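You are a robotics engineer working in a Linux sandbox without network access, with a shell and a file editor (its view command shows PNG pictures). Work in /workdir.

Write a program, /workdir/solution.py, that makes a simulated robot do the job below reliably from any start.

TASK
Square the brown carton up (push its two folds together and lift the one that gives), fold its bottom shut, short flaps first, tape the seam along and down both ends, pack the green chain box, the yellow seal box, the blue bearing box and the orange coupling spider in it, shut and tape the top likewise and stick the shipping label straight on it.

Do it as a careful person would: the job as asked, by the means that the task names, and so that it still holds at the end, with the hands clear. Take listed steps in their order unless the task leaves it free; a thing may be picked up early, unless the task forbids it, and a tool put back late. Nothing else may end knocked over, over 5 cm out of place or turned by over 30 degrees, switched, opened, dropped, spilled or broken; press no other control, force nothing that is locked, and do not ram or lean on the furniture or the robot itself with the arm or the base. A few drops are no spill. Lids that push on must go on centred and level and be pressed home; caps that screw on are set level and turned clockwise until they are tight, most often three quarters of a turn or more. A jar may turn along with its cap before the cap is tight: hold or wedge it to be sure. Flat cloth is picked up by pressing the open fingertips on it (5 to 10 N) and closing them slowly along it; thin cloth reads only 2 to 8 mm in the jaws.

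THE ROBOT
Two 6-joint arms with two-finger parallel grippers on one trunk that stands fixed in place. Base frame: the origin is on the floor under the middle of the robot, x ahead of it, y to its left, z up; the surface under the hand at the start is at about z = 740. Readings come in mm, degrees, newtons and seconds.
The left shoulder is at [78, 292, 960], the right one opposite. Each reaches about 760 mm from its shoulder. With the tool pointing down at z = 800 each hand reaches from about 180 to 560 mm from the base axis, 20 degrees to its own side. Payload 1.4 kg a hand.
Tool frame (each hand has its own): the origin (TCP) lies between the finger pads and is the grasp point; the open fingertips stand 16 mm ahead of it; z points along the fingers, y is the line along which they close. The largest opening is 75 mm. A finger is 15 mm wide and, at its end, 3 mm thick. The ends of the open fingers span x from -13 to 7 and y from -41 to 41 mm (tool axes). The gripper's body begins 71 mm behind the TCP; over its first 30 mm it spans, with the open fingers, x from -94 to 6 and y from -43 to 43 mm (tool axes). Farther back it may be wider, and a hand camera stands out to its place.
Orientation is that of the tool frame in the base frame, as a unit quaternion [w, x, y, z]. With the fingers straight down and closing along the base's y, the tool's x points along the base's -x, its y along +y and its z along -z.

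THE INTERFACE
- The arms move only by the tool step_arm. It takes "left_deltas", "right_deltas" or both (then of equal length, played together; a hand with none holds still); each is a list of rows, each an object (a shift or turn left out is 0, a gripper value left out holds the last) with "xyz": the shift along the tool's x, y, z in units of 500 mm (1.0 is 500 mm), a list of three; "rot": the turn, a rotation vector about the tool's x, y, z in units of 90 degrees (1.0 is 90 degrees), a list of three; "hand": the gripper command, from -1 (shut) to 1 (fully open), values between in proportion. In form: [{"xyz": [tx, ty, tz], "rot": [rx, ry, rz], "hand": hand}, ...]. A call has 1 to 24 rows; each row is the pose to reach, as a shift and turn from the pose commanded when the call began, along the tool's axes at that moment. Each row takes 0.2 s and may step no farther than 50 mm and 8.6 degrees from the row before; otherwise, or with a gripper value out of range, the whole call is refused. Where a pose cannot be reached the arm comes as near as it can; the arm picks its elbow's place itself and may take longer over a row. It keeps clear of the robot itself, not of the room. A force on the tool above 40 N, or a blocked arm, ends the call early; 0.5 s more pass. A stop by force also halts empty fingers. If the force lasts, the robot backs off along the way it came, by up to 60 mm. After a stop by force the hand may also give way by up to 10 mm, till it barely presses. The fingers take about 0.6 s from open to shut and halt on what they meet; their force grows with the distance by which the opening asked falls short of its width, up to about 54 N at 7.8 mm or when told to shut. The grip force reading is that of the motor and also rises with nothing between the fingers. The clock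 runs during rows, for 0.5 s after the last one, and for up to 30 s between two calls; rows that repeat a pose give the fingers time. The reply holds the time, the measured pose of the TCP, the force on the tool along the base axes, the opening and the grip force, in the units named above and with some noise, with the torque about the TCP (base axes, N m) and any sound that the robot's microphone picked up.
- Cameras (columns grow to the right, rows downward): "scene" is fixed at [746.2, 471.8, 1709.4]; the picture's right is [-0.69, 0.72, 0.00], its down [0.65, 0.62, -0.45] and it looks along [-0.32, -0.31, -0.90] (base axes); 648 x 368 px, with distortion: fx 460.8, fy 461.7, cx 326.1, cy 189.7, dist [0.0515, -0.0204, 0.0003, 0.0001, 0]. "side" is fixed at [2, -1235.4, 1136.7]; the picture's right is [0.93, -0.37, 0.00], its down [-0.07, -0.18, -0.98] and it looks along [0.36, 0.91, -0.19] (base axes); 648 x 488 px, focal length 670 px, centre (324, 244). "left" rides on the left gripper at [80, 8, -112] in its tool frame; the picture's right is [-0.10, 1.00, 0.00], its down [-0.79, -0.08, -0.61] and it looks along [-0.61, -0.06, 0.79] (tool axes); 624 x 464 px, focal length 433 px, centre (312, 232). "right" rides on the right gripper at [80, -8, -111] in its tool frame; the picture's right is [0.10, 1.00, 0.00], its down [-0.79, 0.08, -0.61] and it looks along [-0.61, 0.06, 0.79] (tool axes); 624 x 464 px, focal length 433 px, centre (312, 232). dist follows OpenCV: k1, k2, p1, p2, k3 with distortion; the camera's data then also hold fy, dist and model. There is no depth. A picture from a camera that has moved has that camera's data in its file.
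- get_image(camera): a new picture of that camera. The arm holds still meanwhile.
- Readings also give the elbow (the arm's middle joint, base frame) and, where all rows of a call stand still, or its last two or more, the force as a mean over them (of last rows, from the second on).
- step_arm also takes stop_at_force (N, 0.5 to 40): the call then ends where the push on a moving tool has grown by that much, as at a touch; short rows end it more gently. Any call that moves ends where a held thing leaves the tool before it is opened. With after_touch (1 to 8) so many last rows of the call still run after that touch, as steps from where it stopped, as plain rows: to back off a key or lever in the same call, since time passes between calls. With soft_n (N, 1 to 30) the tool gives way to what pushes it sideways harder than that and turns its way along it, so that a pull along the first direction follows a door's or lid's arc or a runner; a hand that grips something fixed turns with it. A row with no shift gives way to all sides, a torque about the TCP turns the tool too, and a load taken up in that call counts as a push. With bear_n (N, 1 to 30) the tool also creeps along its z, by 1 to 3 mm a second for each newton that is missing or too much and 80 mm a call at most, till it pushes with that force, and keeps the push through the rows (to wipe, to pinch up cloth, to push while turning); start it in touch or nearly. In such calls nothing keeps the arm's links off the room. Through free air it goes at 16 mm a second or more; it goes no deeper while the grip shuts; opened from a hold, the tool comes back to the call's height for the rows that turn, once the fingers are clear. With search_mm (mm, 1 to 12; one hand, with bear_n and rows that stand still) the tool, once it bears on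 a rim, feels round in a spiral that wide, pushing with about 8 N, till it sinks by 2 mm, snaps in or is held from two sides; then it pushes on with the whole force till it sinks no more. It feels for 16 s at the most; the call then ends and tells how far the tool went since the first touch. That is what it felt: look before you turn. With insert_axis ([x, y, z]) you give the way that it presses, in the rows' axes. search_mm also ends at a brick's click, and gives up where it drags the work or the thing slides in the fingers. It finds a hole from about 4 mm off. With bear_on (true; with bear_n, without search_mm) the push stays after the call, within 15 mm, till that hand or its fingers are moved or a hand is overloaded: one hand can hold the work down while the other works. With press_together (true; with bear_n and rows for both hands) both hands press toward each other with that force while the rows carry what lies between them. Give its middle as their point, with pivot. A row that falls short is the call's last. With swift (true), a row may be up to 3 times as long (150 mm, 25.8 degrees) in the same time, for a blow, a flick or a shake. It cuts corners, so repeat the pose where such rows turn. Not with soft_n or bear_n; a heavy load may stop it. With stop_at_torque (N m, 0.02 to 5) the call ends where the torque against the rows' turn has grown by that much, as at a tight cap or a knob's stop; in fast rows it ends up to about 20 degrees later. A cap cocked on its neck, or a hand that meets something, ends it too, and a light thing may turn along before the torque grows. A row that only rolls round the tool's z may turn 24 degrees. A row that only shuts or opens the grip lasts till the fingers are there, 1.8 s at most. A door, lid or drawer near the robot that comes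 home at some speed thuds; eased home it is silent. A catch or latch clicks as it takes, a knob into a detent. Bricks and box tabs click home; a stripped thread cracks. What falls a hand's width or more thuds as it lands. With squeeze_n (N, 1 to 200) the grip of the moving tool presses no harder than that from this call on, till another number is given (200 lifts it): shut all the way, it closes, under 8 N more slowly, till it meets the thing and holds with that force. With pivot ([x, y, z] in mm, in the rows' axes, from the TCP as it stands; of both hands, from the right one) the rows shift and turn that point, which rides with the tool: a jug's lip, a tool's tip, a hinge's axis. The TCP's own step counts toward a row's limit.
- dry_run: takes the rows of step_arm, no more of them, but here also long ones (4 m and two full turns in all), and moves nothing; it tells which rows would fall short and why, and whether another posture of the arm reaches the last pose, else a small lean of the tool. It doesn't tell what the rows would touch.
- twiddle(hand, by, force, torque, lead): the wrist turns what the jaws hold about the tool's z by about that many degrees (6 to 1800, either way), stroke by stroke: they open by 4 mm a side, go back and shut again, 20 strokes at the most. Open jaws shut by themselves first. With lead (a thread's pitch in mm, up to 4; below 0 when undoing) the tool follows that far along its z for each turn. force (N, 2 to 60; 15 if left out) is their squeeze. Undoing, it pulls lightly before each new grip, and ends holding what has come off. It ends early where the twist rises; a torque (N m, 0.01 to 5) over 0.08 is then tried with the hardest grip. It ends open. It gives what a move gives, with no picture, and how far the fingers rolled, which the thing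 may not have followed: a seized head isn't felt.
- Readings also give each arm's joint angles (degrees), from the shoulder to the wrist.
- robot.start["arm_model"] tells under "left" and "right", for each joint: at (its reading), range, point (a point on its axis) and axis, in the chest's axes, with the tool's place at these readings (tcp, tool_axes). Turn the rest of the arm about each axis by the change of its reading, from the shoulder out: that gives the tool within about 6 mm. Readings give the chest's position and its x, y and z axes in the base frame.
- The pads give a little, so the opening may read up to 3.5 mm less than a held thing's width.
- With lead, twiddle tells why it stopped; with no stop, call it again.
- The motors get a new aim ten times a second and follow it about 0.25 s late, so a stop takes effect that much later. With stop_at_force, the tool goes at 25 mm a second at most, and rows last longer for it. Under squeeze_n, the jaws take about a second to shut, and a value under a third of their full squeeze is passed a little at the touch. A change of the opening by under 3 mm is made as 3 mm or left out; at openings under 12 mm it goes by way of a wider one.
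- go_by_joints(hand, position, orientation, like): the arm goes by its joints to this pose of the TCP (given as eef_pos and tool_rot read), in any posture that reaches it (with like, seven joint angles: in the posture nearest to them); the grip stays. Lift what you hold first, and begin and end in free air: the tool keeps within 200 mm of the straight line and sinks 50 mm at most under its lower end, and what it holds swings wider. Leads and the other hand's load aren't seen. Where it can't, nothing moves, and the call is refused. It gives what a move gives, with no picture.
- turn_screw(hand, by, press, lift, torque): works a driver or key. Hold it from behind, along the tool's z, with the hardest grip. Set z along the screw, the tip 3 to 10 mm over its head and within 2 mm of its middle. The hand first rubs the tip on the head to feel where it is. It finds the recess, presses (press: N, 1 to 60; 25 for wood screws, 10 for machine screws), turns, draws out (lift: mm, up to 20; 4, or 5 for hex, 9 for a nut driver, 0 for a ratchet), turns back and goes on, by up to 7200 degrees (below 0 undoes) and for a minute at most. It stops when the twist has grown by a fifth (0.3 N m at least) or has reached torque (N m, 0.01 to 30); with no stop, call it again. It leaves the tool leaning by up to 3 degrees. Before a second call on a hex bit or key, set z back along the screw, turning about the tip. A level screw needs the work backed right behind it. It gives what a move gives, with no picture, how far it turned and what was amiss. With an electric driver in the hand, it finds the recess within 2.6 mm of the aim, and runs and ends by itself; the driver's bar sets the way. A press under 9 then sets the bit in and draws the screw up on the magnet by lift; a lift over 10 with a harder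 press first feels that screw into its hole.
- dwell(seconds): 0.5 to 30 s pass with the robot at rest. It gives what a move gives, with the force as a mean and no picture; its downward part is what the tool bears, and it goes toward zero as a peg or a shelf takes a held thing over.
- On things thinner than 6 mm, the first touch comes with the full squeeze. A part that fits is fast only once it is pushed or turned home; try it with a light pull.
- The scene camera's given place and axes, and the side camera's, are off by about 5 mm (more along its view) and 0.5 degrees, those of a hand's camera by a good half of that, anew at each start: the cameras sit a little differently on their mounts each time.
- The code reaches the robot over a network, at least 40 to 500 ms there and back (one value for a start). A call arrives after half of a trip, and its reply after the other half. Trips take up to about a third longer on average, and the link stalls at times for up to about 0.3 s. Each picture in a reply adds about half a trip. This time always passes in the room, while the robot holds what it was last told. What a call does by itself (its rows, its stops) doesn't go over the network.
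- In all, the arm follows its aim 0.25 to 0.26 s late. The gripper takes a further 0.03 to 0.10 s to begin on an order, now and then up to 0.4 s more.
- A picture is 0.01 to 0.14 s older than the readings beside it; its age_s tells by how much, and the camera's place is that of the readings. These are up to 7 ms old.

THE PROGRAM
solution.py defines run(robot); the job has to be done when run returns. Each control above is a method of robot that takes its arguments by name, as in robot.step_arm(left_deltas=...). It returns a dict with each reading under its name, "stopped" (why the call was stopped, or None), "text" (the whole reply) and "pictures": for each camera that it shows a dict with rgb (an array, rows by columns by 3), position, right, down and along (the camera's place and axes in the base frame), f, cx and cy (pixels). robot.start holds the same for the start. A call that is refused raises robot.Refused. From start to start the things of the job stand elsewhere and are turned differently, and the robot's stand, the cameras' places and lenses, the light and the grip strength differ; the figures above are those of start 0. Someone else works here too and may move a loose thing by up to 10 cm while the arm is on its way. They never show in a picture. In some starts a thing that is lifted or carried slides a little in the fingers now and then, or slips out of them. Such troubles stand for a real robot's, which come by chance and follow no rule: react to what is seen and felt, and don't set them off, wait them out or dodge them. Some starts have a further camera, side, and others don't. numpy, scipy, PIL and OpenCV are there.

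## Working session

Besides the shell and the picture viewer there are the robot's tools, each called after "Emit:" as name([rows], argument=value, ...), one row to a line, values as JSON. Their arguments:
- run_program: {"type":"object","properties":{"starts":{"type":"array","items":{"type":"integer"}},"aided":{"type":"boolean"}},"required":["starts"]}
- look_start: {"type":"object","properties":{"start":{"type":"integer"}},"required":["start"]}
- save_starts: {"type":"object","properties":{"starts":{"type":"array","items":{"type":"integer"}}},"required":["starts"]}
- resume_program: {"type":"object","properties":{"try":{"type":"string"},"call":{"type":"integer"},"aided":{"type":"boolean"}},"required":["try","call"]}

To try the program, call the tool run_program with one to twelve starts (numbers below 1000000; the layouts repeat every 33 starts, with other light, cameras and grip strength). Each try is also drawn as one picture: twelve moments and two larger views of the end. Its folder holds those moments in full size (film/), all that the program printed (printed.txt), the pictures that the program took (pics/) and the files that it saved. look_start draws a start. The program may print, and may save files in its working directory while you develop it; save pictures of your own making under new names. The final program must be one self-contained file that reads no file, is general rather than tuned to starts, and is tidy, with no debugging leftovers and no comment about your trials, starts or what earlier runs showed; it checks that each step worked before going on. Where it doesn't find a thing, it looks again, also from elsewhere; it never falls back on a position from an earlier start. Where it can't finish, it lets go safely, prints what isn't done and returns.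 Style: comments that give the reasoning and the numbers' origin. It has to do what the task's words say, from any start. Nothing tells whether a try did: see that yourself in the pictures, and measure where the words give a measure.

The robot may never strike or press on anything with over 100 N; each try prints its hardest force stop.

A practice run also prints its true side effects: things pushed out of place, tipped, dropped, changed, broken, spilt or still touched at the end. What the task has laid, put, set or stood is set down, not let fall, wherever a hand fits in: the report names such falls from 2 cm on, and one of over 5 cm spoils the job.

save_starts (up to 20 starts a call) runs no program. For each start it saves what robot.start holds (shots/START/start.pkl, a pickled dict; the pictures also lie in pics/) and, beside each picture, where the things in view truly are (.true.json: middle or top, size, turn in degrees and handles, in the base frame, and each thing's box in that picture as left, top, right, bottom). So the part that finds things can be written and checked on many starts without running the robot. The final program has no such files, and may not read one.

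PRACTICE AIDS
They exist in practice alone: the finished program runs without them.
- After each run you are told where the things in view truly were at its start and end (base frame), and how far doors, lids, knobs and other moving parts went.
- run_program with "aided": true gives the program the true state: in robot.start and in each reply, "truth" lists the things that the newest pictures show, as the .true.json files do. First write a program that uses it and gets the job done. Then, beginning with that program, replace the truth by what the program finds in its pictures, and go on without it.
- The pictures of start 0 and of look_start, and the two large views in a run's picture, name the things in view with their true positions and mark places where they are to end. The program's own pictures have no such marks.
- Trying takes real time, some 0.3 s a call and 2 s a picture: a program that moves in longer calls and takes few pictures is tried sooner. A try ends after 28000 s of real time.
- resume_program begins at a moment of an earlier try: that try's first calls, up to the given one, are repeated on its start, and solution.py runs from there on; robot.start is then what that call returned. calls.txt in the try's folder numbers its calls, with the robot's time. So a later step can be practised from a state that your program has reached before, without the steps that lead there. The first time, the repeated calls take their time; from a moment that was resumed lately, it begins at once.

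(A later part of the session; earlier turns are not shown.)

```bash
cd /workdir; cat dev/build.sh; cat dev/sum.sh
```

```text
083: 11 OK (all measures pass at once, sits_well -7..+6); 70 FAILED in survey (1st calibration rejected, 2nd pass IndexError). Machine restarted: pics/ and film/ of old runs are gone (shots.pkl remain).
70: left camera overexposed (carton's red channel clipped) -> 'card' mask missed it. Saved starts 200-218 to study camera brightness (don't count those as untried).
'card' colour = lighter+yellower (dev/tcard2.py), spot limited to reach, guard in calibrate. dev/textreme.py ranks saved starts by camera extremes.
Saved starts 200-278 (camera study).
Run 084 = unaided dev on extreme cameras 70,213,246,266,204,233,258,209,242,206,220,222.
#!/bin/bash
# dev/build.sh [dev file]  -> solution.py ; without argument builds the final program
cd /workdir
if [ -n "$1" ]; then cat src/[a-y]_*.py src/z_dev.py "$@" > solution.py; else cat src/[a-y]_*.py > solution.py; fi
python3 -m py_compile solution.py
#!/bin/bash
# short summary of the last run (or run $1): steps reached, prints, stops, end
n=${1:-$(basename $(ls -d /workdir/runs/* | tail -1) | cut -c1-3)}
for d in /workdir/runs/${n}_*; do echo "== $(basename $d) $(grep MARK $d/log.txt | awk '{printf "%s:%s ",$2,$3}') $(grep MARK $d/log.txt | tail -1 | cut -d' ' -f4-)"; grep '^ !\|PRINT\|DONE\|Error\|Trouble\|Slipped\|Refused\|bare_str.*\[.[a-z]' $d/log.txt | grep -v 'fold_.*held thing left' | sed 's/main\///g; s/attempt\///; s/stopped in row//; s/the force on the tool passed its limit/F/; s/{.*//' | cut -c1-${2:-140} | tail -${3:-12}; done
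```

```bash
cd /workdir
grep -n -B12 -A12 'no free way' runs/088_start70/log.txt | cut -c1-200; echo ------; grep -n -B14 -A14 ' ! 467' runs/088_start258/log.txt | cut -c1-260
```

```text
3-## 0 clear the work spot
4-   sight 59 tape g True 0.56 [ 582.2 -144.9    8.6] 
5-   line_up True 0.88 [ 0.2 -1.9  0.1]
6-   pick 67 tape g True g22
7-   put 73 [ 345. -420.  -70.]
8-   sight 76 orange True 0.25 [351.9 306.6 -55. ] 
9-   line_up True 0.93 [-0.7  1.5  0.4]
10-   pick 83 orange True g51
11-   put 88 [ 345.  405. -150.]
12-MARK k1 89 t=182 real=174
13-## 1 slide the flat carton to it
14-   watch 93 0.92 [530.8  84.8 -78.7] op[2.]  | 
15:PRINT Trying again: no free way for the left arm.
16-   watch 122 0.99 [530.9  84.9 -78.4] op[2.2]  | 
17-   watch 126 0.93 [531.2  83.6 -78.5] op[2.2]  | 
18-   watch 147 0.96 [433.6  58.4 -90.7] op[2.2]  | 
19-MARK k2 148 t=291 real=264
20-## 2 square the carton up
21-   push_folds 168 tilt 42 [436.3 235.3 740.9]
22-   watch 178 0.96 [438.5 127.8 -91.3] op[91.7]  | 
23-MARK k3 179 t=354 real=318
24-## 3 stand it bottom up
25-   watch 190 0.90 [426.   20.   -1.1] op[90.4] [ 4 -1 -1  1  1  0  1  0] | 
26-MARK k4 191 t=383 real=340
27-## 4 turn the carton for its bottom short flaps
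------
58-## 8 tape the bottom seam
59-   sight 377 tape g True 0.71 [ 385.2 -328.3   39.8] 
60-   line_up True 0.89 [ 1.7 -2.3  0.2]
61-   pick 384 tape g True g22
62-   sits 388 True [ 0.  -1.5  4. ]
63-   measure 394 True 0.63 [-12.1 -11.9  -2.5  -1.8   1.    0.1]
64-   stroke 435 -134/-5/-48 -126/-3/-49* -126/-3/-26* -96/4/-1* -95/-10/16 -83/-16/-1 -91/-10/-2 -94/-6/-2 -81/0/-2* -52/-2/-3* -20/-2/-3*
65-          11/-2/-3** 39/-4/-1* 67/-6/0** 91/-7/1* 117/-15/-21 121/-6/-27 102/-11/-19 100/0/-24* 100/0/-37 100/-2/-53 119/-12/-26 102/-20/-18 100/-7/-25 100/-8/-37* 100/-10/-54* 102/-9/-55 103/-10/-55S 148/-11/-37 160/-9/55
66-   sits 436 True [ 0.  -1.5  4. ]
67-   put 444 [ 355. -255.   50.]
68-   watch 448 0.66 [432.1  22.2  69.2] op[87.4] [90 91 90 91  2  0  1  1] | 
69-   bare_stretches 459 []
70-MARK k9 460 t=958 real=845
71-## 9 stand it on its bottom
72: ! 467 ain/attempt/<lambda>/stand/tip_over/move stopped in row 3 (right hand): the force on the tool passed its limit  {'stopped in row 3 (right hand)': 'the force on the tool passed its limit at 40 N (the readings are from after the stop); the comm
73-   watch 482 0.24 [387.4  40.3  13.8] op[89.6] [90 90 90 90  1  0  4  3] | 
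74-   watch 494 0.87 [425.3  22.1  -1.4] op[88.5] [90 90 90 90  1  0  1  4] | 
75-MARK k10 495 t=1062 real=942
76-## 10 pack the goods
77-   watch 507 0.87 [433.3  19.9  43.7] op[87.2] [90 90 90 90  2  0 -1  4] | 
78-   look_in 510 {}
79-   sight 513 green  True 0.38 [429.6 481.   89.8] 
80-   line_up True 1.00 [-0.9  0.4  0.1]
81-   pick 520 green  True g50
82-   look_in 530 {'gree': 38}
83-   look_in 536 {'gree': -18}
84-   sight 539 yellow True 0.23 [398.4 390.   -0. ] 
85-   line_up True 1.00 [0.5 1.  0.3]
86-   pick 547 yellow True g47
```

```bash
cd /workdir; cat src/j_tip.py
```

```text
# --------------------------------------------------------------------------------------------------------- turning over

def tipping(rig, carton, place, pitch, swing, roll, nearer):
    """Ways to take the carton between the shut fingertips by its left and right walls, turn it over by a quarter,
    near side up, and set it down at a place; and the carton as it then lies. Pressed at the walls' middles, it does
    not shear; `nearer` moves the tips from there toward the side that ends on top. The wrists turn it by `swing`
    degrees in the air, which is as far as they go, and then roll it the rest of the way over its lowest edge."""
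    start, across = carton.middle, bearing(carton.wall(Y)[2])
    ahead, corners = heading(across - 90), carton.corners() - start
    edge = ahead * (corners @ ahead).max() + Z * (TABLE - start[2])

    def turned(angle):
        return turn(Z * (90 - across) * min(1, angle / swing)) @ turn(heading(across) * angle)

    def aim(arm, angle, rise, gap=0, force=0):
        _, wall, out = carton.wall(Y * arm.side)
        spin, share = turned(angle), min(1, angle / swing)
        foot = (1 - share) * (start + edge) + share * (place + turned(90) @ edge)
        R = turned(min(angle, swing)) @ tool(across + 90, -pitch, roll * arm.side)
        point = vec(*foot[:2], TABLE + rise) + spin @ (wall - start - edge + out * (BOARD / 2 + gap) - ahead * nearer)
        return at_tip(point + 3 * arm.side * R[:, 1], R, 0, -spin @ out * force)

    ways = {arm: [aim(arm, 0, 0, 32), aim(arm, 0, 0, 14), aim(arm, 0, 0, 0, 1), aim(arm, 0, 0, 0, 8)]
            + [aim(arm, angle, 18, 0, 8) for angle in np.linspace(0, swing, 8)]
            + [aim(arm, angle, -3, 0, 8) for angle in np.linspace(swing, 90, 4)]
            + [aim(arm, 90, -1, 2), aim(arm, 90, 0, 15), aim(arm, 90, 0, 30)] for arm in rig.arms}
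    return ways, Carton((*place[:2], 0), turned(90) @ carton.axes, carton.opened[0], carton.flaps)


def tip_over(rig, carton, places, nearer=0):
    """Turn the carton over by a quarter, to the first of these places that the hands reach with ease."""
    best = (-2, None, None)
    for place in places:
        for swing in (84, 74, 64):
            options = [tipping(rig, carton, place, pitch, swing, roll, nearer)
                       for roll in (38, 46) for pitch in (60, 70, 50, 80)]
            ways, room = roomiest(rig, carton, [ways for ways, _ in options])
            if best[0] < 8 and room > best[0] + 2:
                best = room, ways, options[0][1]
        if best[0] >= 8:
            break
    _, ways, after = best
    if ways is None:
        raise Trouble('there is no room to turn the carton over')
    bring(rig, part(ways, 0))
    rig.move(part(ways, 1), 15)
    rig.settle(part(ways, 1), 2.5, 2)
    rig.move(stretch(ways, 2, 4), 8, hold=1)
    rig.move(stretch(ways, 4, -7), 14, hold=1)
    rig.move(stretch(ways, -7, -3), 6, hold=1)
    rig.move(stretch(ways, -3), 10)
    before = carton.moved(after.pose + (0, 0, carton.pose[2]))
    carton.pose, carton.attitude = after.pose, after.attitude
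    watch(rig, carton, opened=3, flaps=3 * (carton.flaps < 45), otherwise=[before])


def stand(rig, carton, bottom):
    """Tip the carton till its bottom faces up (1) or down (-1)."""
    for _ in range(6):
        if carton.axes[2, 2] * bottom > 0.9:
            return
        lying = abs(carton.axes[2, 2]) < 0.5
        # Its far side must stay clear of the card, and its near side on the bench.
        x = max(rig.bench.spot[0] - 20 * (not lying), rig.bench.front + 120)
        tip_over(rig, carton, [vec(x + dx, 20, TABLE) for dx in (0, -20)], 20 * (lying and bottom < 0))
    raise Trouble('the carton could not be turned over')
```

```bash
cd /workdir; ls runs/088_start258 runs/088_start258/* | head -30; grep -n '^ *4\(6[0-9]\|7[0-9]\|8[0-9]\|9[0-5]\) ' runs/088_start258/trace.txt | cut -c1-260; grep ' ! 467' runs/088_start258/log.txt
```

```text
runs/088_start258/calls.txt
runs/088_start258/film.png
runs/088_start258/k0.pkl
runs/088_start258/k1.pkl
runs/088_start258/k10.pkl
runs/088_start258/k11.pkl
runs/088_start258/k12.pkl
runs/088_start258/k13.pkl
runs/088_start258/k14.pkl
runs/088_start258/k15.pkl
runs/088_start258/k16.pkl
runs/088_start258/k17.pkl
runs/088_start258/k18.pkl
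runs/088_start258/k19.pkl
runs/088_start258/k2.pkl
runs/088_start258/k3.pkl
runs/088_start258/k4.pkl
runs/088_start258/k5.pkl
runs/088_start258/k6.pkl
runs/088_start258/k7.pkl
runs/088_start258/k8.pkl
runs/088_start258/k9.pkl
runs/088_start258/log.txt
runs/088_start258/printed.txt
runs/088_start258/shots.pkl
runs/088_start258/solution.py
runs/088_start258/trace.txt

runs/088_start258:
calls.txt
388:460 958 main/mark/wait L[ 263   78 1051] F[-2  2 -1] g75 R[ 529 -128  984] F[-2  0 -1] g75  
389:461 963 main/attempt/<lambda>/stand/tip_over/bring/go L[ 263   78 1051] F[-1  1 -2] g75 R[374 -88 874] F[0 0 1] g0  
390:462 968 main/attempt/<lambda>/stand/tip_over/bring/go L[470 141 867] F[0 0 1] g0 R[374 -88 874] F[0 1 0] g0  
391:463 969 main/attempt/<lambda>/stand/tip_over/move L[462 124 866] F[1 1 0] g0 R[381 -71 876] F[-1 -2  1] g0  
392:464 972 main/attempt/<lambda>/stand/tip_over/move L[453 108 865] F[3 6 0] g0 R[386 -55 879] F[-4 -7  2] g0  
393:465 976 main/attempt/<lambda>/stand/tip_over/move L[400 109 898] F[-3  4  0] g0 R[401 -68 900] F[-2 -5  0] g0  
394:466 978 main/attempt/<lambda>/stand/tip_over/move L[410 109 867] F[-3  6  2] g0 R[412 -68 867] F[-3 -7  0] g0  
395:467 980 main/attempt/<lambda>/stand/tip_over/move L[410 114 865] F[-2  1  0] g0 R[411 -70 868] F[ 1 -1  0] g0 stopped in row 3 (right hand): the force on the tool passed its limit at 40 N (the readings are from after the stop); the commanded pose is now th
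396:468 981 main/attempt/<lambda>/stand/tip_over/watch/look/go/anchor L[410 114 865] F[ 0  1 -1] g0 R[411 -70 868] F[0 0 0] g0  
397:469 986 main/attempt/<lambda>/stand/tip_over/watch/look/go L[ 270  164 1065] F[1 0 1] g75 R[410 -72 867] F[ 0 -1  0] g0  
398:471 987 main/attempt/<lambda>/stand/tip_over/watch/look/go/anchor L[ 270  163 1065] F[1 0 1] g75 R[410 -72 866] F[-1  0  0] g0  
399:472 993 main/attempt/<lambda>/stand/tip_over/watch/look/go L[ 270  163 1065] F[1 0 1] g75 R[ 306 -133 1044] F[0 1 1] g75  
400:473 994 main/attempt/<lambda>/stand/tip_over/watch/look/go L[ 270  163 1065] F[ 2 -1  1] g75 R[ 298 -120 1067] F[0 1 0] g75  
401:475 996 main/attempt/<lambda>/stand/tip_over/watch/look/go L[ 243  204 1081] F[ 0 -1  0] g75 R[ 298 -120 1067] F[0 1 1] g75  
402:477 998 main/attempt/<lambda>/stand/tip_over/watch/look/go L[ 243  204 1081] F[ 1 -2  1] g75 R[ 314 -150 1099] F[ 1  1 -1] g75  
403:479 1005 main/attempt/<lambda>/stand/tip_over/watch/look/go L[ 236  199 1094] F[-1  1 -1] g75 R[ 314 -150 1099] F[0 0 0] g75  
404:481 1007 main/attempt/<lambda>/stand/tip_over/watch/look/go L[ 236  199 1094] F[ 1  1 -2] g75 R[ 289 -167 1122] F[ 0 -1 -1] g75  
405:483 1033 main/attempt/<lambda>/stand/tip_over/bring/go L[329 158 851] F[0 0 0] g0 R[ 289 -167 1122] F[0 0 0] g75  
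406:484 1038 main/attempt/<lambda>/stand/tip_over/bring/go L[329 157 851] F[-1  0  0] g0 R[384 -85 860] F[0 0 1] g0  
407:485 1040 main/attempt/<lambda>/stand/tip_over/move L[331 139 849] F[0 1 1] g0 R[379 -67 859] F[-1  0  1] g0  
408:486 1041 main/attempt/<lambda>/stand/tip_over/settle/move L[334 139 851] F[0 0 0] g0 R[379 -67 859] F[-1 -1  0] g0  
409:487 1043 main/attempt/<lambda>/stand/tip_over/move L[338 120 855] F[-3  6 -2] g0 R[374 -49 863] F[ 1 -5 -1] g0  
410:488 1047 main/attempt/<lambda>/stand/tip_over/move L[410 110 875] F[-3  6 -1] g0 R[409 -65 874] F[-3 -6 -1] g0  
411:489 1051 main/attempt/<lambda>/stand/tip_over/move L[433 109 829] F[-4  7  1] g0 R[430 -65 826] F[ 0 -6  0] g0  
412:490 1053 main/attempt/<lambda>/stand/tip_over/move L[434 142 827] F[0 0 0] g0 R[430 -98 825] F[2 0 0] g0  
413:491 1057 main/attempt/<lambda>/stand/tip_over/watch/look/go L[ 237   94 1011] F[ 1 -1  1] g75 R[430 -98 825] F[ 2  1 -1] g0  
414:493 1060 main/attempt/<lambda>/stand/tip_over/watch/look/go L[ 237   94 1011] F[ 0 -1  1] g75 R[ 350 -130 1022] F[2 0 0] g75  
415:495 1062 main/mark/wait L[ 237   94 1011] F[ 2 -1  0] g75 R[ 350 -130 1022] F[2 0 0] g75  
 ! 467 ain/attempt/<lambda>/stand/tip_over/move stopped in row 3 (right hand): the force on the tool passed its limit  {'stopped in row 3 (right hand)': 'the force on the tool passed its limit at 40 N (the readings are from after the stop); the comm
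```

```bash
cd /workdir; cat src/c_rig.py
```

```text
# --------------------------------------------------------------------------------------------------------------- motion

REST = vec(-10, -30, 75, 80, 90, 0)     # a posture high up and out of the other arm's way
# Detours keep off the joints' ends, and off the stretched elbow, where straight steps of the tool go astray.
FREE_RANGE = RANGE + vec((8, -8), (8, -8), (28, -10), (8, -8), (8, -8), (8, -8))
# The robot's own stand, as the side camera shows it.
PLATE, MAST = Box((0, 0, 790), (143, 480, 80)), Box((-60, 0, 1200), (55, 55, 400))


class Aim:
    """Where a hand is to be, its opening, and the forces that it is to exert there as (point, force)."""

    def __init__(self, p, R, opening=None, pushes=()):
        self.p, self.R, self.opening, self.pushes = p, R, opening, list(pushes)
        self.tip = p + R @ FINGERTIP


def at_tip(tip, R, opening=None, force=None):
    return Aim(tip - R @ FINGERTIP, R, opening, [] if force is None else [(tip, force)])


def tool(towards, lean=0.0, roll=0.0):
    """Tool axes with the fingers down and the camera on the side `towards`. A lean swings the fingertips to that
    side, and a roll swings them to its left."""
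    return turn(Z * towards) @ turn(Y * -lean) @ vec(X, -Y, -Z) @ turn(X * roll)


class Rig:
    """Both arms: their readings, straight moves, and planned moves that keep clear of things."""

    def __init__(self, robot):
        self.robot = robot
        self.left, self.right = self.arms = Arm('left'), Arm('right')
        self.fixtures = [PLATE, MAST]
        self.bench = self.carton = self.gun = self.feeder = None
        self.things, self.heard, self.doubts = [], [], []
        self.random = np.random.default_rng(0)
        self.read(robot.start)
        for arm in self.arms:
            arm.aim = arm.read_pose

    def other(self, arm):
        return self.right if arm is self.left else self.left

    def read(self, reply):
        """Take both arms' readings and the sounds from a reply."""
        for arm in self.arms:
            arm.reading = vec(*reply[arm.name + '_joint angles'])[JOINTS]
            w, x, y, z = reply[arm.name + '_tool_rot']
            arm.read_pose = vec(*reply[arm.name + '_eef_pos']), Rotation.from_quat([x, y, z, w]).as_matrix()
            arm.force = vec(*reply[arm.name + '_force'])
            arm.opening = reply[arm.name + '_grip_width']
        if reply.get('heard'):
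            self.heard.append(str(reply['heard']))
        return reply

    def hears(self, sound):
        return sum(heard.count(sound) for heard in self.heard)

    def anchor(self, arm):
        """Rows count from the commanded pose. A stop sets that to a measured one, which is then known only to
        within the arm's sag; a move by joints to where the hand is makes it exact again."""
        p, R = arm.read_pose
        x, y, z, w = Rotation.from_matrix(R).as_quat()
        try:
            self.read(self.robot.go_by_joints(hand=arm.name, position=p.tolist(), orientation=[w, x, y, z],
                                              like=np.insert(arm.reading, 2, 0).tolist()))
            arm.aim, arm.adrift = (p, R), False
        except self.robot.Refused:
            pass

    def command(self, arm, aim):
        """The pose to ask for, so that the soft arm truly gets to the aim and pushes as told."""
        q, spare = arm.ik(aim.p, aim.R)
        if spare < -12:
            raise Trouble(f'the {arm.name} hand cannot reach {np.round(aim.p)}')
        give = sum((arm.give(q, point, force) for point, force in aim.pushes), np.zeros(6))
        return arm.chain(np.clip(q + give + arm.trim - arm.offset, RANGE[:, 0] + 1, RANGE[:, 1] - 1)) + (aim.opening,)

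    def move(self, aims, step=25.0, hold=0, **options):
        """Straight moves through each hand's aims, in step with each other. True if nothing stopped them."""
        aims = {arm: way if isinstance(way, list) else [way] for arm, way in aims.items()}
        return self.play({arm: [self.command(arm, aim) for aim in way] for arm, way in aims.items()},
                         step, hold, **options)

    def play(self, poses, step=25.0, hold=0, **options):
        """Cut commanded poses into rows of `step` mm at most (8 degrees per 40 mm) and send them."""
        rows, last = {arm: [] for arm in poses}, {arm: arm.aim for arm in poses}
        for stage in zip(*poses.values()):
            legs = {arm: (*last[arm], p - last[arm][0], rotvec(last[arm][1].T @ R), opening)
                    for arm, (p, R, opening) in zip(poses, stage)}
            count = max(1, *(math.ceil(max(norm(leg[2]) / step, norm(leg[3]) / min(8, step / 2)))
                             for leg in legs.values()))
            for arm, (p, R, shift, spin, opening) in legs.items():
                rows[arm] += [(p + shift * k / count, R @ turn(spin * k / count), opening)
                              for k in range(1, count + 1)]
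                last[arm] = rows[arm][-1][:2]
        for way in rows.values():
            way += way[-1:] * hold
        for first in range(0, len(next(iter(rows.values()))), 24):
            deltas = {}
            for arm, way in rows.items():
                p0, R0 = arm.aim
                deltas[arm.name + '_deltas'] = [
                    {'xyz': ((p - p0) @ R0 / 500).tolist(), 'rot': (rotvec(R0.T @ R) / 90).tolist(),
                     **({} if opening is None else {'hand': float(np.clip(opening / 37.5 - 1, -1, 1))})}
                    for p, R, opening in way[first:first + 24]]
                arm.aim = way[first:first + 24][-1][:2]
            idle = {arm: arm.read_pose for arm in self.arms if arm not in rows}
            reply = self.read(self.robot.step_arm(**deltas, **options))
            short = any('out of reach' in key for key in reply)
            # A stop makes both hands' measured poses the commanded ones; a row that falls short ends the call.
            for arm in self.arms if reply['stopped'] else rows if short else ():
                arm.aim, arm.adrift = idle.get(arm, arm.read_pose), True
            for arm in self.arms:
                reported = f'({arm.name} hand): the held thing left' in (reply['stopped'] or '')
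                if arm.held and (reported or arm.opening < arm.held.kind.width - 12):
                    arm.held.pose[:2] = arm.balls(arm.q)[0][-len(arm.load):, :2].mean(0)
                    raise Slipped(f'the {self.release(arm).name} slipped out of the fingers')
            if reply['stopped'] or short:
                return False
        return True

    def settle(self, aims, within=1.2, tries=4):
        """Trim out what gravity and the joints' friction leave between free hands and their aims."""
        for _ in range(tries):
            off = [arm for arm, aim in aims.items() if norm(aim.tip - arm.tip) > within and arm.force[2] < 12]
            if not off:
                break
            for arm in off:
                arm.trim = np.clip(arm.trim + 0.9 * (arm.ik(aims[arm].p, aims[arm].R)[0] - arm.q), -4, 4)
            self.move({arm: aims[arm] for arm in off}, hold=1)

    def correct(self, arm, error):
        """Trim a hand's later moves by this shift."""
        p, R = arm.pose
        arm.trim = arm.trim + arm.ik(p + error, R)[0] - arm.ik(p, R)[0]

    def release(self, arm):
        thing, arm.held, arm.load = arm.held, None, np.zeros((0, 4))
        return thing

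    def grip(self, arm, opening, **options):
        return self.play({arm: [(*arm.aim, opening)]}, hold=3, **options)

    def shift(self, shifts, step=25.0, **options):
        """Move hands by so much from where they are commanded."""
        return self.play({arm: [(arm.aim[0] + d, arm.aim[1], None)] for arm, d in shifts.items()}, step, **options)

    def relax(self, *arms):
        """Take the push out of hands that press on something, leaving them where they are."""
        self.play({arm: [(*arm.read_pose, None)] for arm in arms}, step=15)

    def wait(self, seconds):
        self.read(self.robot.dwell(seconds=seconds))

    def boxes(self, ignore=()):
        ignore = [*ignore, self.left.held, self.right.held]
        return self.fixtures + [box for thing in self.things if thing not in ignore for box in thing.boxes()]

    def room(self, ways, ignore=()):
        """Over all the hands' aims: the least joint travel to spare, and the least gap to what is not to be touched."""
        postures = {arm: arm.ik(vec(*(aim.p for aim in way)), vec(*(aim.R for aim in way)))
                    for arm, way in ways.items()}
        spare = min(spare.min() for _, spare in postures.values())
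        if spare < -12:
            return spare, spare
        return spare, min(self.clearance(arm, postures[arm][0], max(aim.opening or 0 for aim in way), ignore,
                                         postures.get(self.other(arm), [REST])[0], low=True).min()
                          for arm, way in ways.items())

    def clearance(self, arm, q, opening=None, ignore=(), partner=None, low=False):
        """Least gap between the arm in postures q and the table, the things, the fixtures and the other arm.
        With `low`, the fingers and their load are meant to be at the table."""
        centres, radii = arm.balls(q, opening)
        gap = (centres[..., 2] - TABLE - radii)[..., HAND_BODY if low else slice(None)].min(-1)
        for box in self.boxes(ignore):
            gap = np.minimum(gap, (box.distance(centres[..., 2:, :]) - radii[2:]).min(-1))
        other = self.other(arm)
        theirs, their_radii = other.balls(other.q if partner is None else partner)
        squared = ((centres ** 2).sum(-1)[..., None] + (theirs ** 2).sum(-1)[..., None, :]
                   - 2 * centres @ np.swapaxes(theirs, -1, -2))
        # The robot itself keeps its hands 20 mm from its plate and its links 50 from the other arm.
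        gap = np.minimum(gap, (PLATE.distance(centres[..., HAND_BODY, :]) - radii[HAND_BODY] - 20).min(-1))
        wider = np.maximum(*np.ix_(*(50 * (np.arange(len(sizes)) < 10) for sizes in (radii, their_radii))))
        gap = np.minimum(gap, (np.sqrt(np.maximum(squared, 0)) - radii[:, None] - their_radii - wider).min((-1, -2)))
        own = norm(centres[..., 12:, None, :] - centres[..., None, :4, :]) - radii[12:, None] - radii[:4]
        return np.minimum(gap, own.min((-1, -2)))

    def route(self, arm, goal, opening, margin=25.0):
        """Corners of a way through joint space; the margin shrinks toward ends that have less."""
        start = arm.q
        ends = self.clearance(arm, np.array([start, goal]), opening)
        t = np.linspace(0, 1, 14)[:, None]

        def free(corners):
            q = corners[:, :-1, None] + t * np.diff(corners, axis=1)[:, :, None]
            q = q.reshape(len(corners), -1, 6)
            p = arm.fk(q)[0]
            need = np.minimum(margin, np.minimum(ends[0] - 3 + 0.15 * norm(p - p[:, :1]),
                                                 ends[1] - 3 + 0.15 * norm(p - p[:, -1:])))
            return (self.clearance(arm, q, opening) >= need).all(1)

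        def best_near(way, spread):
            corners = np.repeat(way, 150 // len(way), 0)
            noise = self.random.normal(0, spread, (150, 1, 6)) + self.random.normal(0, spread / 2, corners[:, 2:].shape)
            corners[:, 1:-1] = np.clip(corners[:, 1:-1] + noise, *FREE_RANGE.T)
            good = corners[free(corners)]
            # What is carried is kept low, where a slip does it no harm.
            cost = np.abs(np.diff(good, axis=1)).max(-1).sum(-1) + bool(arm.held) * arm.fk(good)[0][..., 2].max(-1)
            return good[cost.argmin()] if len(good) else None

        if free(np.linspace(start, goal, 3)[None])[0]:
            return [goal]
        for spread, count in ((10, 1), (8, 2), (20, 1), (15, 2), (30, 1), (25, 2), (40, 2), (25, 3), (40, 3)):
            straight = np.linspace(start, goal, count + 2)
            way = best_near(straight[None], spread)
            if way is not None:
                for _ in range(2 * bool(arm.held)):
                    shorter = best_near(np.linspace(way, straight, 6), 3)
                    way = way if shorter is None else shorter
                return list(way[1:])
        return None

    def go(self, arm, goal, opening=None):
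        """Bring a hand through free air to an aim or a posture."""
        if arm.tip[2] < TABLE + 25:
            self.shift({arm: 50 * Z}, 12)
        arm.trim, step = np.zeros(6), 30 if len(arm.load) else 42
        if isinstance(goal, Aim):
            opening, final = goal.opening, self.command(arm, goal)
            goal = arm.ik(goal.p, goal.R)[0]
        else:
            final = arm.chain(goal - arm.offset) + (opening,)
        for _ in range(3):
            if arm.adrift:
                self.anchor(arm)
            corners = self.route(arm, goal, max(arm.opening, opening or 0))
            if corners is None:
                raise Trouble(f'no free way for the {arm.name} arm')
            poses, q = [], arm.q
            for corner in corners:
                p, R = arm.fk(np.linspace(q, corner, 20))
                length = max(norm(np.diff(p, axis=0)).sum() / step,
                             norm(rotvec(np.swapaxes(R[:-1], 1, 2) @ R[1:])).sum() * 6 / step)
                for posture in np.linspace(q, corner, math.ceil(length * 1.1) + 1)[1:]:
                    poses.append(arm.chain(posture - arm.offset) + (opening,))
                q = corner
            if self.play({arm: poses[:-1] + [final]}, step=48, hold=1):
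                return
        raise Trouble(f'the {arm.name} arm was stopped on its way')
```

```bash
cd /workdir; cat dev/v.py; cat src/z_dev.py; cat dev/all.py; sed -n '465,470p' runs/088_start258/calls.txt | cut -c1-400
```

```text
import sys,os,pickle,glob,types,numpy as np,cv2
src=''.join(open(f).read() for f in sorted(glob.glob('/workdir/src/[a-y]_*.py')))
S=types.ModuleType('S'); exec(compile(src,'src','exec'),S.__dict__)
open('/tmp/src.py','w').write(src); S.Thing.ground=740.
_si=S.Shot.__init__
def _init(s,arm,reading,rgb,hiding): _si(s,arm,reading,rgb,hiding); s.rgb=rgb
S.Shot.__init__=_init
np.set_printoptions(precision=1,suppress=True,linewidth=200)
def pk(f):
    f=open(f,'rb'); L=[]
    while True:
        try: L.append(pickle.load(f))
        except EOFError: return L
def q_of(arm,pc):
    # joint readings from the picture's own camera data
    place=np.array(pc['position']); A=np.array([pc['right'],pc['down'],pc['along']]).T
    q0=np.array([0,0,100,70,90,0.]); c,a=arm.camera(q0,np.zeros(6)); p,R=arm.fk(q0)
    tool=A@a.T@R
    return arm.ik(place-tool@(R.T@(c-p)),tool)[0]
def draw(shot,blocks,col=(0,255,255),im=None,sp=4):
    im=shot.rgb.copy() if im is None else im
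    cam=shot.camera; i,l,n=blocks.edges(shot,cam,sp)
    if len(i):
        for u,v in S.project(cam,blocks.place(i,l))[0]: im[int(round(v)),int(round(u))]=col
    return im
def mont(ims,cols,sc=1,f='/tmp/m.png'):
    ims=[cv2.resize(i,None,fx=sc,fy=sc,interpolation=cv2.INTER_AREA if sc<1 else cv2.INTER_CUBIC) for i in ims]
    h=max(i.shape[0] for i in ims); w=max(i.shape[1] for i in ims)
    M=np.zeros((h*((len(ims)+cols-1)//cols),w*cols,3),np.uint8)
    for j,i in enumerate(ims): M[h*(j//cols):h*(j//cols)+i.shape[0],w*(j%cols):w*(j%cols)+i.shape[1]]=i
    cv2.imwrite(f,M[...,::-1])
NOB=(np.zeros((1,3)),np.zeros(1))
def over(d):
    sh,cal,c0,c,T=pickle.load(open(f'/workdir/runs/{d}/over.pkl','rb')); arms={h:S.Arm(h) for h in('left','right')}
    for a,k in zip(arms.values(),cal): a.offset,a.seat,a.mount,a.bench_tone=k
    return arms,[S.Shot(arms[h],q,rgb,hid) for h,q,rgb,hid in sh],c,T
def ortho(shots,low,high,cell,z,yaw=0,org=(0,0),mode='median'):
    pl=S.Plan(low,high,cell); P=np.dstack([pl.xy@S.turn(S.Z*yaw)[:2,:2].T+org,np.full(pl.xy.shape[:2],z)]); L=[]
    for s in shots:
        uv=S.project(s.camera,P.reshape(-1,3))[0].reshape(pl.xy.shape); im=np.float32(s.sample(s.rgb,uv)); im[~S.lookup(s.clear,uv)]=np.nan; L.append(im)
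    import warnings; warnings.simplefilter('ignore')
    return np.ascontiguousarray(np.uint8(np.nan_to_num(np.nanmedian(L,0)))[::-1,::-1])
import json
def truth(st):
    T={}
    for f in sorted(glob.glob(f'/workdir/shots/{st}/pics/*.true.json')):
        j=json.load(open(f)); j=j if isinstance(j,list) else next(v for v in j.values() if isinstance(v,list))
        T.update({t['name']:t for t in j})
    return T
def layout(st):
    """a Rig with the true layout of a start (bench edges and card guessed)"""
    from fake import Fake
    T=truth(st); rig=S.Rig(Fake(st)); c=T.get('carton leaflet')
    B=json.load(open('/workdir/dev/benches.json')).get(str(st))
    rig.bench=S.Bench(*B[:3]); x,y,yaw=B[3:]; ax=S.turn(S.Z*yaw); le=ax@S.turn(S.Y*26)
    rig.fixtures+=[S.Box(S.vec(x,y,740)+le@S.vec(15,0,150),(20,215,152),le),S.Box(S.vec(x,y,740)+ax@S.vec(115,0,60),(85,215,60),ax)]
    for n in ('tape gun','label feeder',*S.GOODS):
        t=S.Thing(n); tt=T[{'tape gun':'red tape gun','label feeder':'shipping label'}.get(n,n)]
        t.pose[:]=*tt.get('centre',tt.get('top'))[:2],tt['yaw']+90*('label' in n)
        if n=='tape gun': t.pose[:2]+=(t.axes@[30.5,9.5,0])[:2]
        rig.things.append(t)
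    tt=T['brown carton']; rig.things.append(S.Carton((*(np.array(tt['centre'][:2])+75*S.heading(tt['yaw'])[:2]),tt['yaw'])))
    return rig
def load(f):
    u=pickle.Unpickler(open('/workdir/runs/'+f+'.pkl','rb')); u.persistent_load=lambda k: None if k=='ROBOT' else getattr(S,k); return u.load()[1]
def shots(d,rig):
    return {n:S.Shot(getattr(rig,h),q,cv2.imdecode(j,1),hid) for n,h,q,j,hid in pk(f'/workdir/runs/{d}/shots.pkl')}

import pickle,os,io,time,traceback
np.set_printoptions(precision=1,suppress=True,linewidth=200)
LOG=open('log.txt','w'); T0=time.time()
def P(*a): print(*a,file=LOG,flush=True)
class Counted:
    def __init__(s,r,n=0): s._r=r; s.n=n; s.start=r.start; s.Refused=r.Refused; s.truth={t['name']:t for t in r.start.get('truth',[])}; s.fresh=dict(s.truth); s.t=r.start.get('time_s',0)
    def __getattr__(s,k):
        f=getattr(s._r,k)
        def g(**a):
            s.n+=1; r=f(**a); T={t['name']:t for t in r.get('truth',[])}
            if k!='get_image' and 'left_eef_pos' in r:
                s.t=r['time_s']
                ex={k_[:40]:v for k_,v in r.items() if not k_.startswith(('left_','right_','chest','left joints','right joints','hardest','stops so')) and k_ not in('arm_model','time_s','text','pictures','truth','stopped')}
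                who='/'.join(fr.name for fr in traceback.extract_stack()[:-1] if fr.name not in('run','play','g','<module>','<listcomp>') and 'solution' in fr.filename)[-60:]
                with open('trace.txt','a') as f_: print(s.n,round(r['time_s']),who,*[f"{h[0].upper()}{np.round(r[h+'_eef_pos']).astype(int)} F{np.round(r[h+'_force']).astype(int)} g{r[h+'_grip_width']:.0f}" for h in('left','right')],r.get('stopped') or '',ex or '',file=f_)
                if r.get('stopped') or (ex and not(list(ex)==['heard'] and set(ex['heard'].split(', '))<={'rip','snap'})): P(' !',s.n,who[-40:],(r.get('stopped') or '')[:70],str(ex or '')[:130])
            s.truth.update(T); s.fresh=dict(s.fresh,**T) if k=='get_image' else T
            return r
        return g
class Pk(pickle.Pickler):
    def persistent_id(s,o):
        if isinstance(o,Counted): return 'ROBOT'
        if isinstance(o,type) and o.__name__ in('Rig','Arm','Box','Thing','Carton','Bench','Grasp','Aim','Shot','Pinched') : return o.__name__
def dump(o,f):
    with open(f,'wb') as f: Pk(f).dump(o)
def load(f,robot=None):
    u=pickle.Unpickler(open(f,'rb')); u.persistent_load=lambda k: robot if k=='ROBOT' else globals()[k]; return u.load()
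def mark(rig,name):
    rig.wait(0.5); dump((rig.robot.n,rig,rig.robot.truth),name+'.pkl')
    P('MARK',name,rig.robot.n,'t=%.0f real=%.0f'%(rig.robot.t,time.time()-T0))
_snap=snap; _si=Shot.__init__
def _init(s,arm,reading,rgb,hiding): _si(s,arm,reading,rgb,hiding); s.rgb=rgb
Shot.__init__=_init
def snap(rig,arm):
    s=_snap(rig,arm)
    with open('shots.pkl','ab') as f: pickle.dump((rig.robot.n,arm.name,s.reading,cv2.imencode('.jpg',s.rgb,[1,97])[1],s.hiding),f)
    return s
def spy(name,show):
    f=globals()[name]
    def g(*a,**k):
        r=f(*a,**k); P('  ',name,a[0].robot.n if isinstance(a[0],Rig) else '',show(r,*a,**k)); return r
    globals()[name]=g
def tr(rig,name):
    t=rig.robot.truth.get({'tape gun':'red tape gun','label feeder':'shipping label'}.get(name,name)); 
    return (np.round(t.get('centre',t.get('top'))).astype(int).tolist(),t['yaw']) if t else ''
def angles(rig):
    return ' '.join(''.join(w[0] for w in n.split()[2:])+f"={t['now']:.0f}" for n,t in sorted(rig.robot.truth.items()) if 'now' in t and 'carton' in n and (abs(t['now'])>2.5) and ('flap' in n or 'left wall' in n))
_fit=fit; SHARE=[0]
def fit(*a,**k): SHARE[0]=_fit(*a,**k); return SHARE[0]
spy('sight',lambda r,rig,t,s:f'{t.name[:6]} {r} {SHARE[0]:.2f} {t.pose} {tr(rig,t.name)}')
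spy('pick',lambda r,rig,a,t,g:f'{t.name[:6]} {r} g{a.opening:.0f}')
spy('put',lambda r,rig,a,p:f'{p}')
spy('watch',lambda r,rig,c,*a,**k:f'{SHARE[0]:.2f} {c.pose} op{c.opened} {np.round(c.flaps).astype(int) if c.flaps.any() else ""} | {angles(rig)}')
FROM=None; UNTIL=None; Thing.ground=TABLE
def run(robot):
    r=Counted(robot)
    try:
        if FROM:
            r.n,rig,T=load('/workdir/runs/'+FROM+'.pkl',r); r.truth=dict(T,**r.truth); rig.reply={}
            for a in rig.arms: a.adrift=getattr(a,'adrift',True)
        else: rig=Rig(r)
        main(rig)
    except Exception:
        P(traceback.format_exc()[-700:])
        try: mark(rig,'crash')
        except Exception: pass
def steps(rig,*L):
    for f in L:
        f(rig,*rig.things[-1:]); mark(rig,f.__name__)
def verbose(show):
    """log a line after every play()"""
    f=Rig.play
    def g(rig,*a,**k):
        r=f(rig,*a,**k); who=[fr.name for fr in traceback.extract_stack()[:-1] if 'solution' in fr.filename and fr.name not in('move','g','shift','grip')][-1]
        if who not in('go',): P('   ',rig.robot.n,who,show(rig))
        return r
    Rig.play=g
def peek(rig,cam='scene'):
    rig.robot.get_image(camera=cam); c=rig.robot.truth.get('brown carton',{}); return f"{np.round(c.get('centre',0)).astype(int)} {angles(rig)}"
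def gunlog():
    f=Stroke.roll
    def roll(s,*a,**k):
        rig=s.rig; n=len(rig.heard); e=f(s,*a,**k); r=s.held.point(ROLLER)-s.carton.middle-Z*(HINGE[LONG]+BOARD)
        P('     roll',rig.robot.n,np.round(a[-1]).astype(int).tolist(),np.round([r@s.along,r@heading(s.seam-90),r[2]]).astype(int).tolist(),round(e),*rig.heard[n:])
        return e
    Stroke.roll=roll
_measure=InHand.measure
def measure(s,rig,*a):
    r=_measure(s,rig,*a); P('   measure',rig.robot.n,r,'%.2f'%SHARE[0],s.slip); return r
InHand.measure=measure
_sw=InHand.sits_well
def sw(s,rig):
    r=_sw(s,rig); P('   sits',rig.robot.n,r,s.slip[:3]); return r
InHand.sits_well=sw
spy('bare_stretches',lambda r,*a:r)
spy('roomiest',lambda r,*a:round(r[1])) if 0 else 0
spy('look_in',lambda r,*a:{k[:4]:round(v) for k,v in r.items()})
spy('draw_near',lambda r,rig,a,t,g:t.name)
spy('push_folds',lambda r,rig,c,t:f'tilt {t} {r}')
spy('stuck_label',lambda r,rig,c:f'{SHARE[0]:.2f} {r and r.pose} {label_place(c)} {tr(rig,"label feeder")}')
_pm=Pinched.measure
def pm(s,rig):
    r=_pm(s,rig); P('   pinched',rig.robot.n,r,'%.2f'%SHARE[0],s.slip,tr(rig,'label feeder')); return r
Pinched.measure=pm
_run=Stroke.run
def srun(s):
    rig=s.rig; f=s.roll; L=[]
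    def roll(*a,**k):
        n=len(rig.heard); e=f(*a,**k); r=s.held.point(ROLLER)-s.carton.middle-Z*(HINGE[LONG]+BOARD); h=' '.join(rig.heard[n:])
        L.append('%d/%d/%d'%(r@s.along,r@heading(s.seam-90),r[2])+'*'*h.count('rip')+'S'*h.count('snap')); return e
    s.roll=roll
    try: _run(s)
    finally: P('   stroke',rig.robot.n,*L[3:14]); P('         ',*L[14:])
    g=rig.right.grasp; InHand(rig.right,TAPING_GRASP).sits_well(rig); rig.right.grasp=g
Stroke.run=srun
print=lambda *a,_p=print,**k: _p(*a,**k) if 'file' in k else (_p(*a),P('PRINT',*a))
def main(rig):
    if not FROM: survey(rig); rig.k=0; P(np.array([rig.bench.front,rig.bench.right]),*[f'{t.name[:3]}{np.round(t.pose).astype(int)}' for t in rig.things]); mark(rig,'k0')
    if rig.carton is None: rig.gun,rig.feeder,*_,rig.carton=rig.things
    while rig.k<(UNTIL or len(JOB)):
        P('##',rig.k,JOB[rig.k][0]); attempt(rig,JOB[rig.k][1]); rig.k+=1; mark(rig,f'k{rig.k}')
    withdraw(rig); P('DONE',rig.doubts,peek(rig))
_lu=line_up
def line_up(t,*a):
    p=t.pose.copy(); r=_lu(t,*a); P('   line_up',r,'%.2f'%SHARE[0],t.pose-p); return r
465 975.9 s step_arm
466 978.3 s step_arm
467 979.6 s step_arm
468 980.7 s go_by_joints
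469 985.5 s step_arm
470 985.8 s get_image
```

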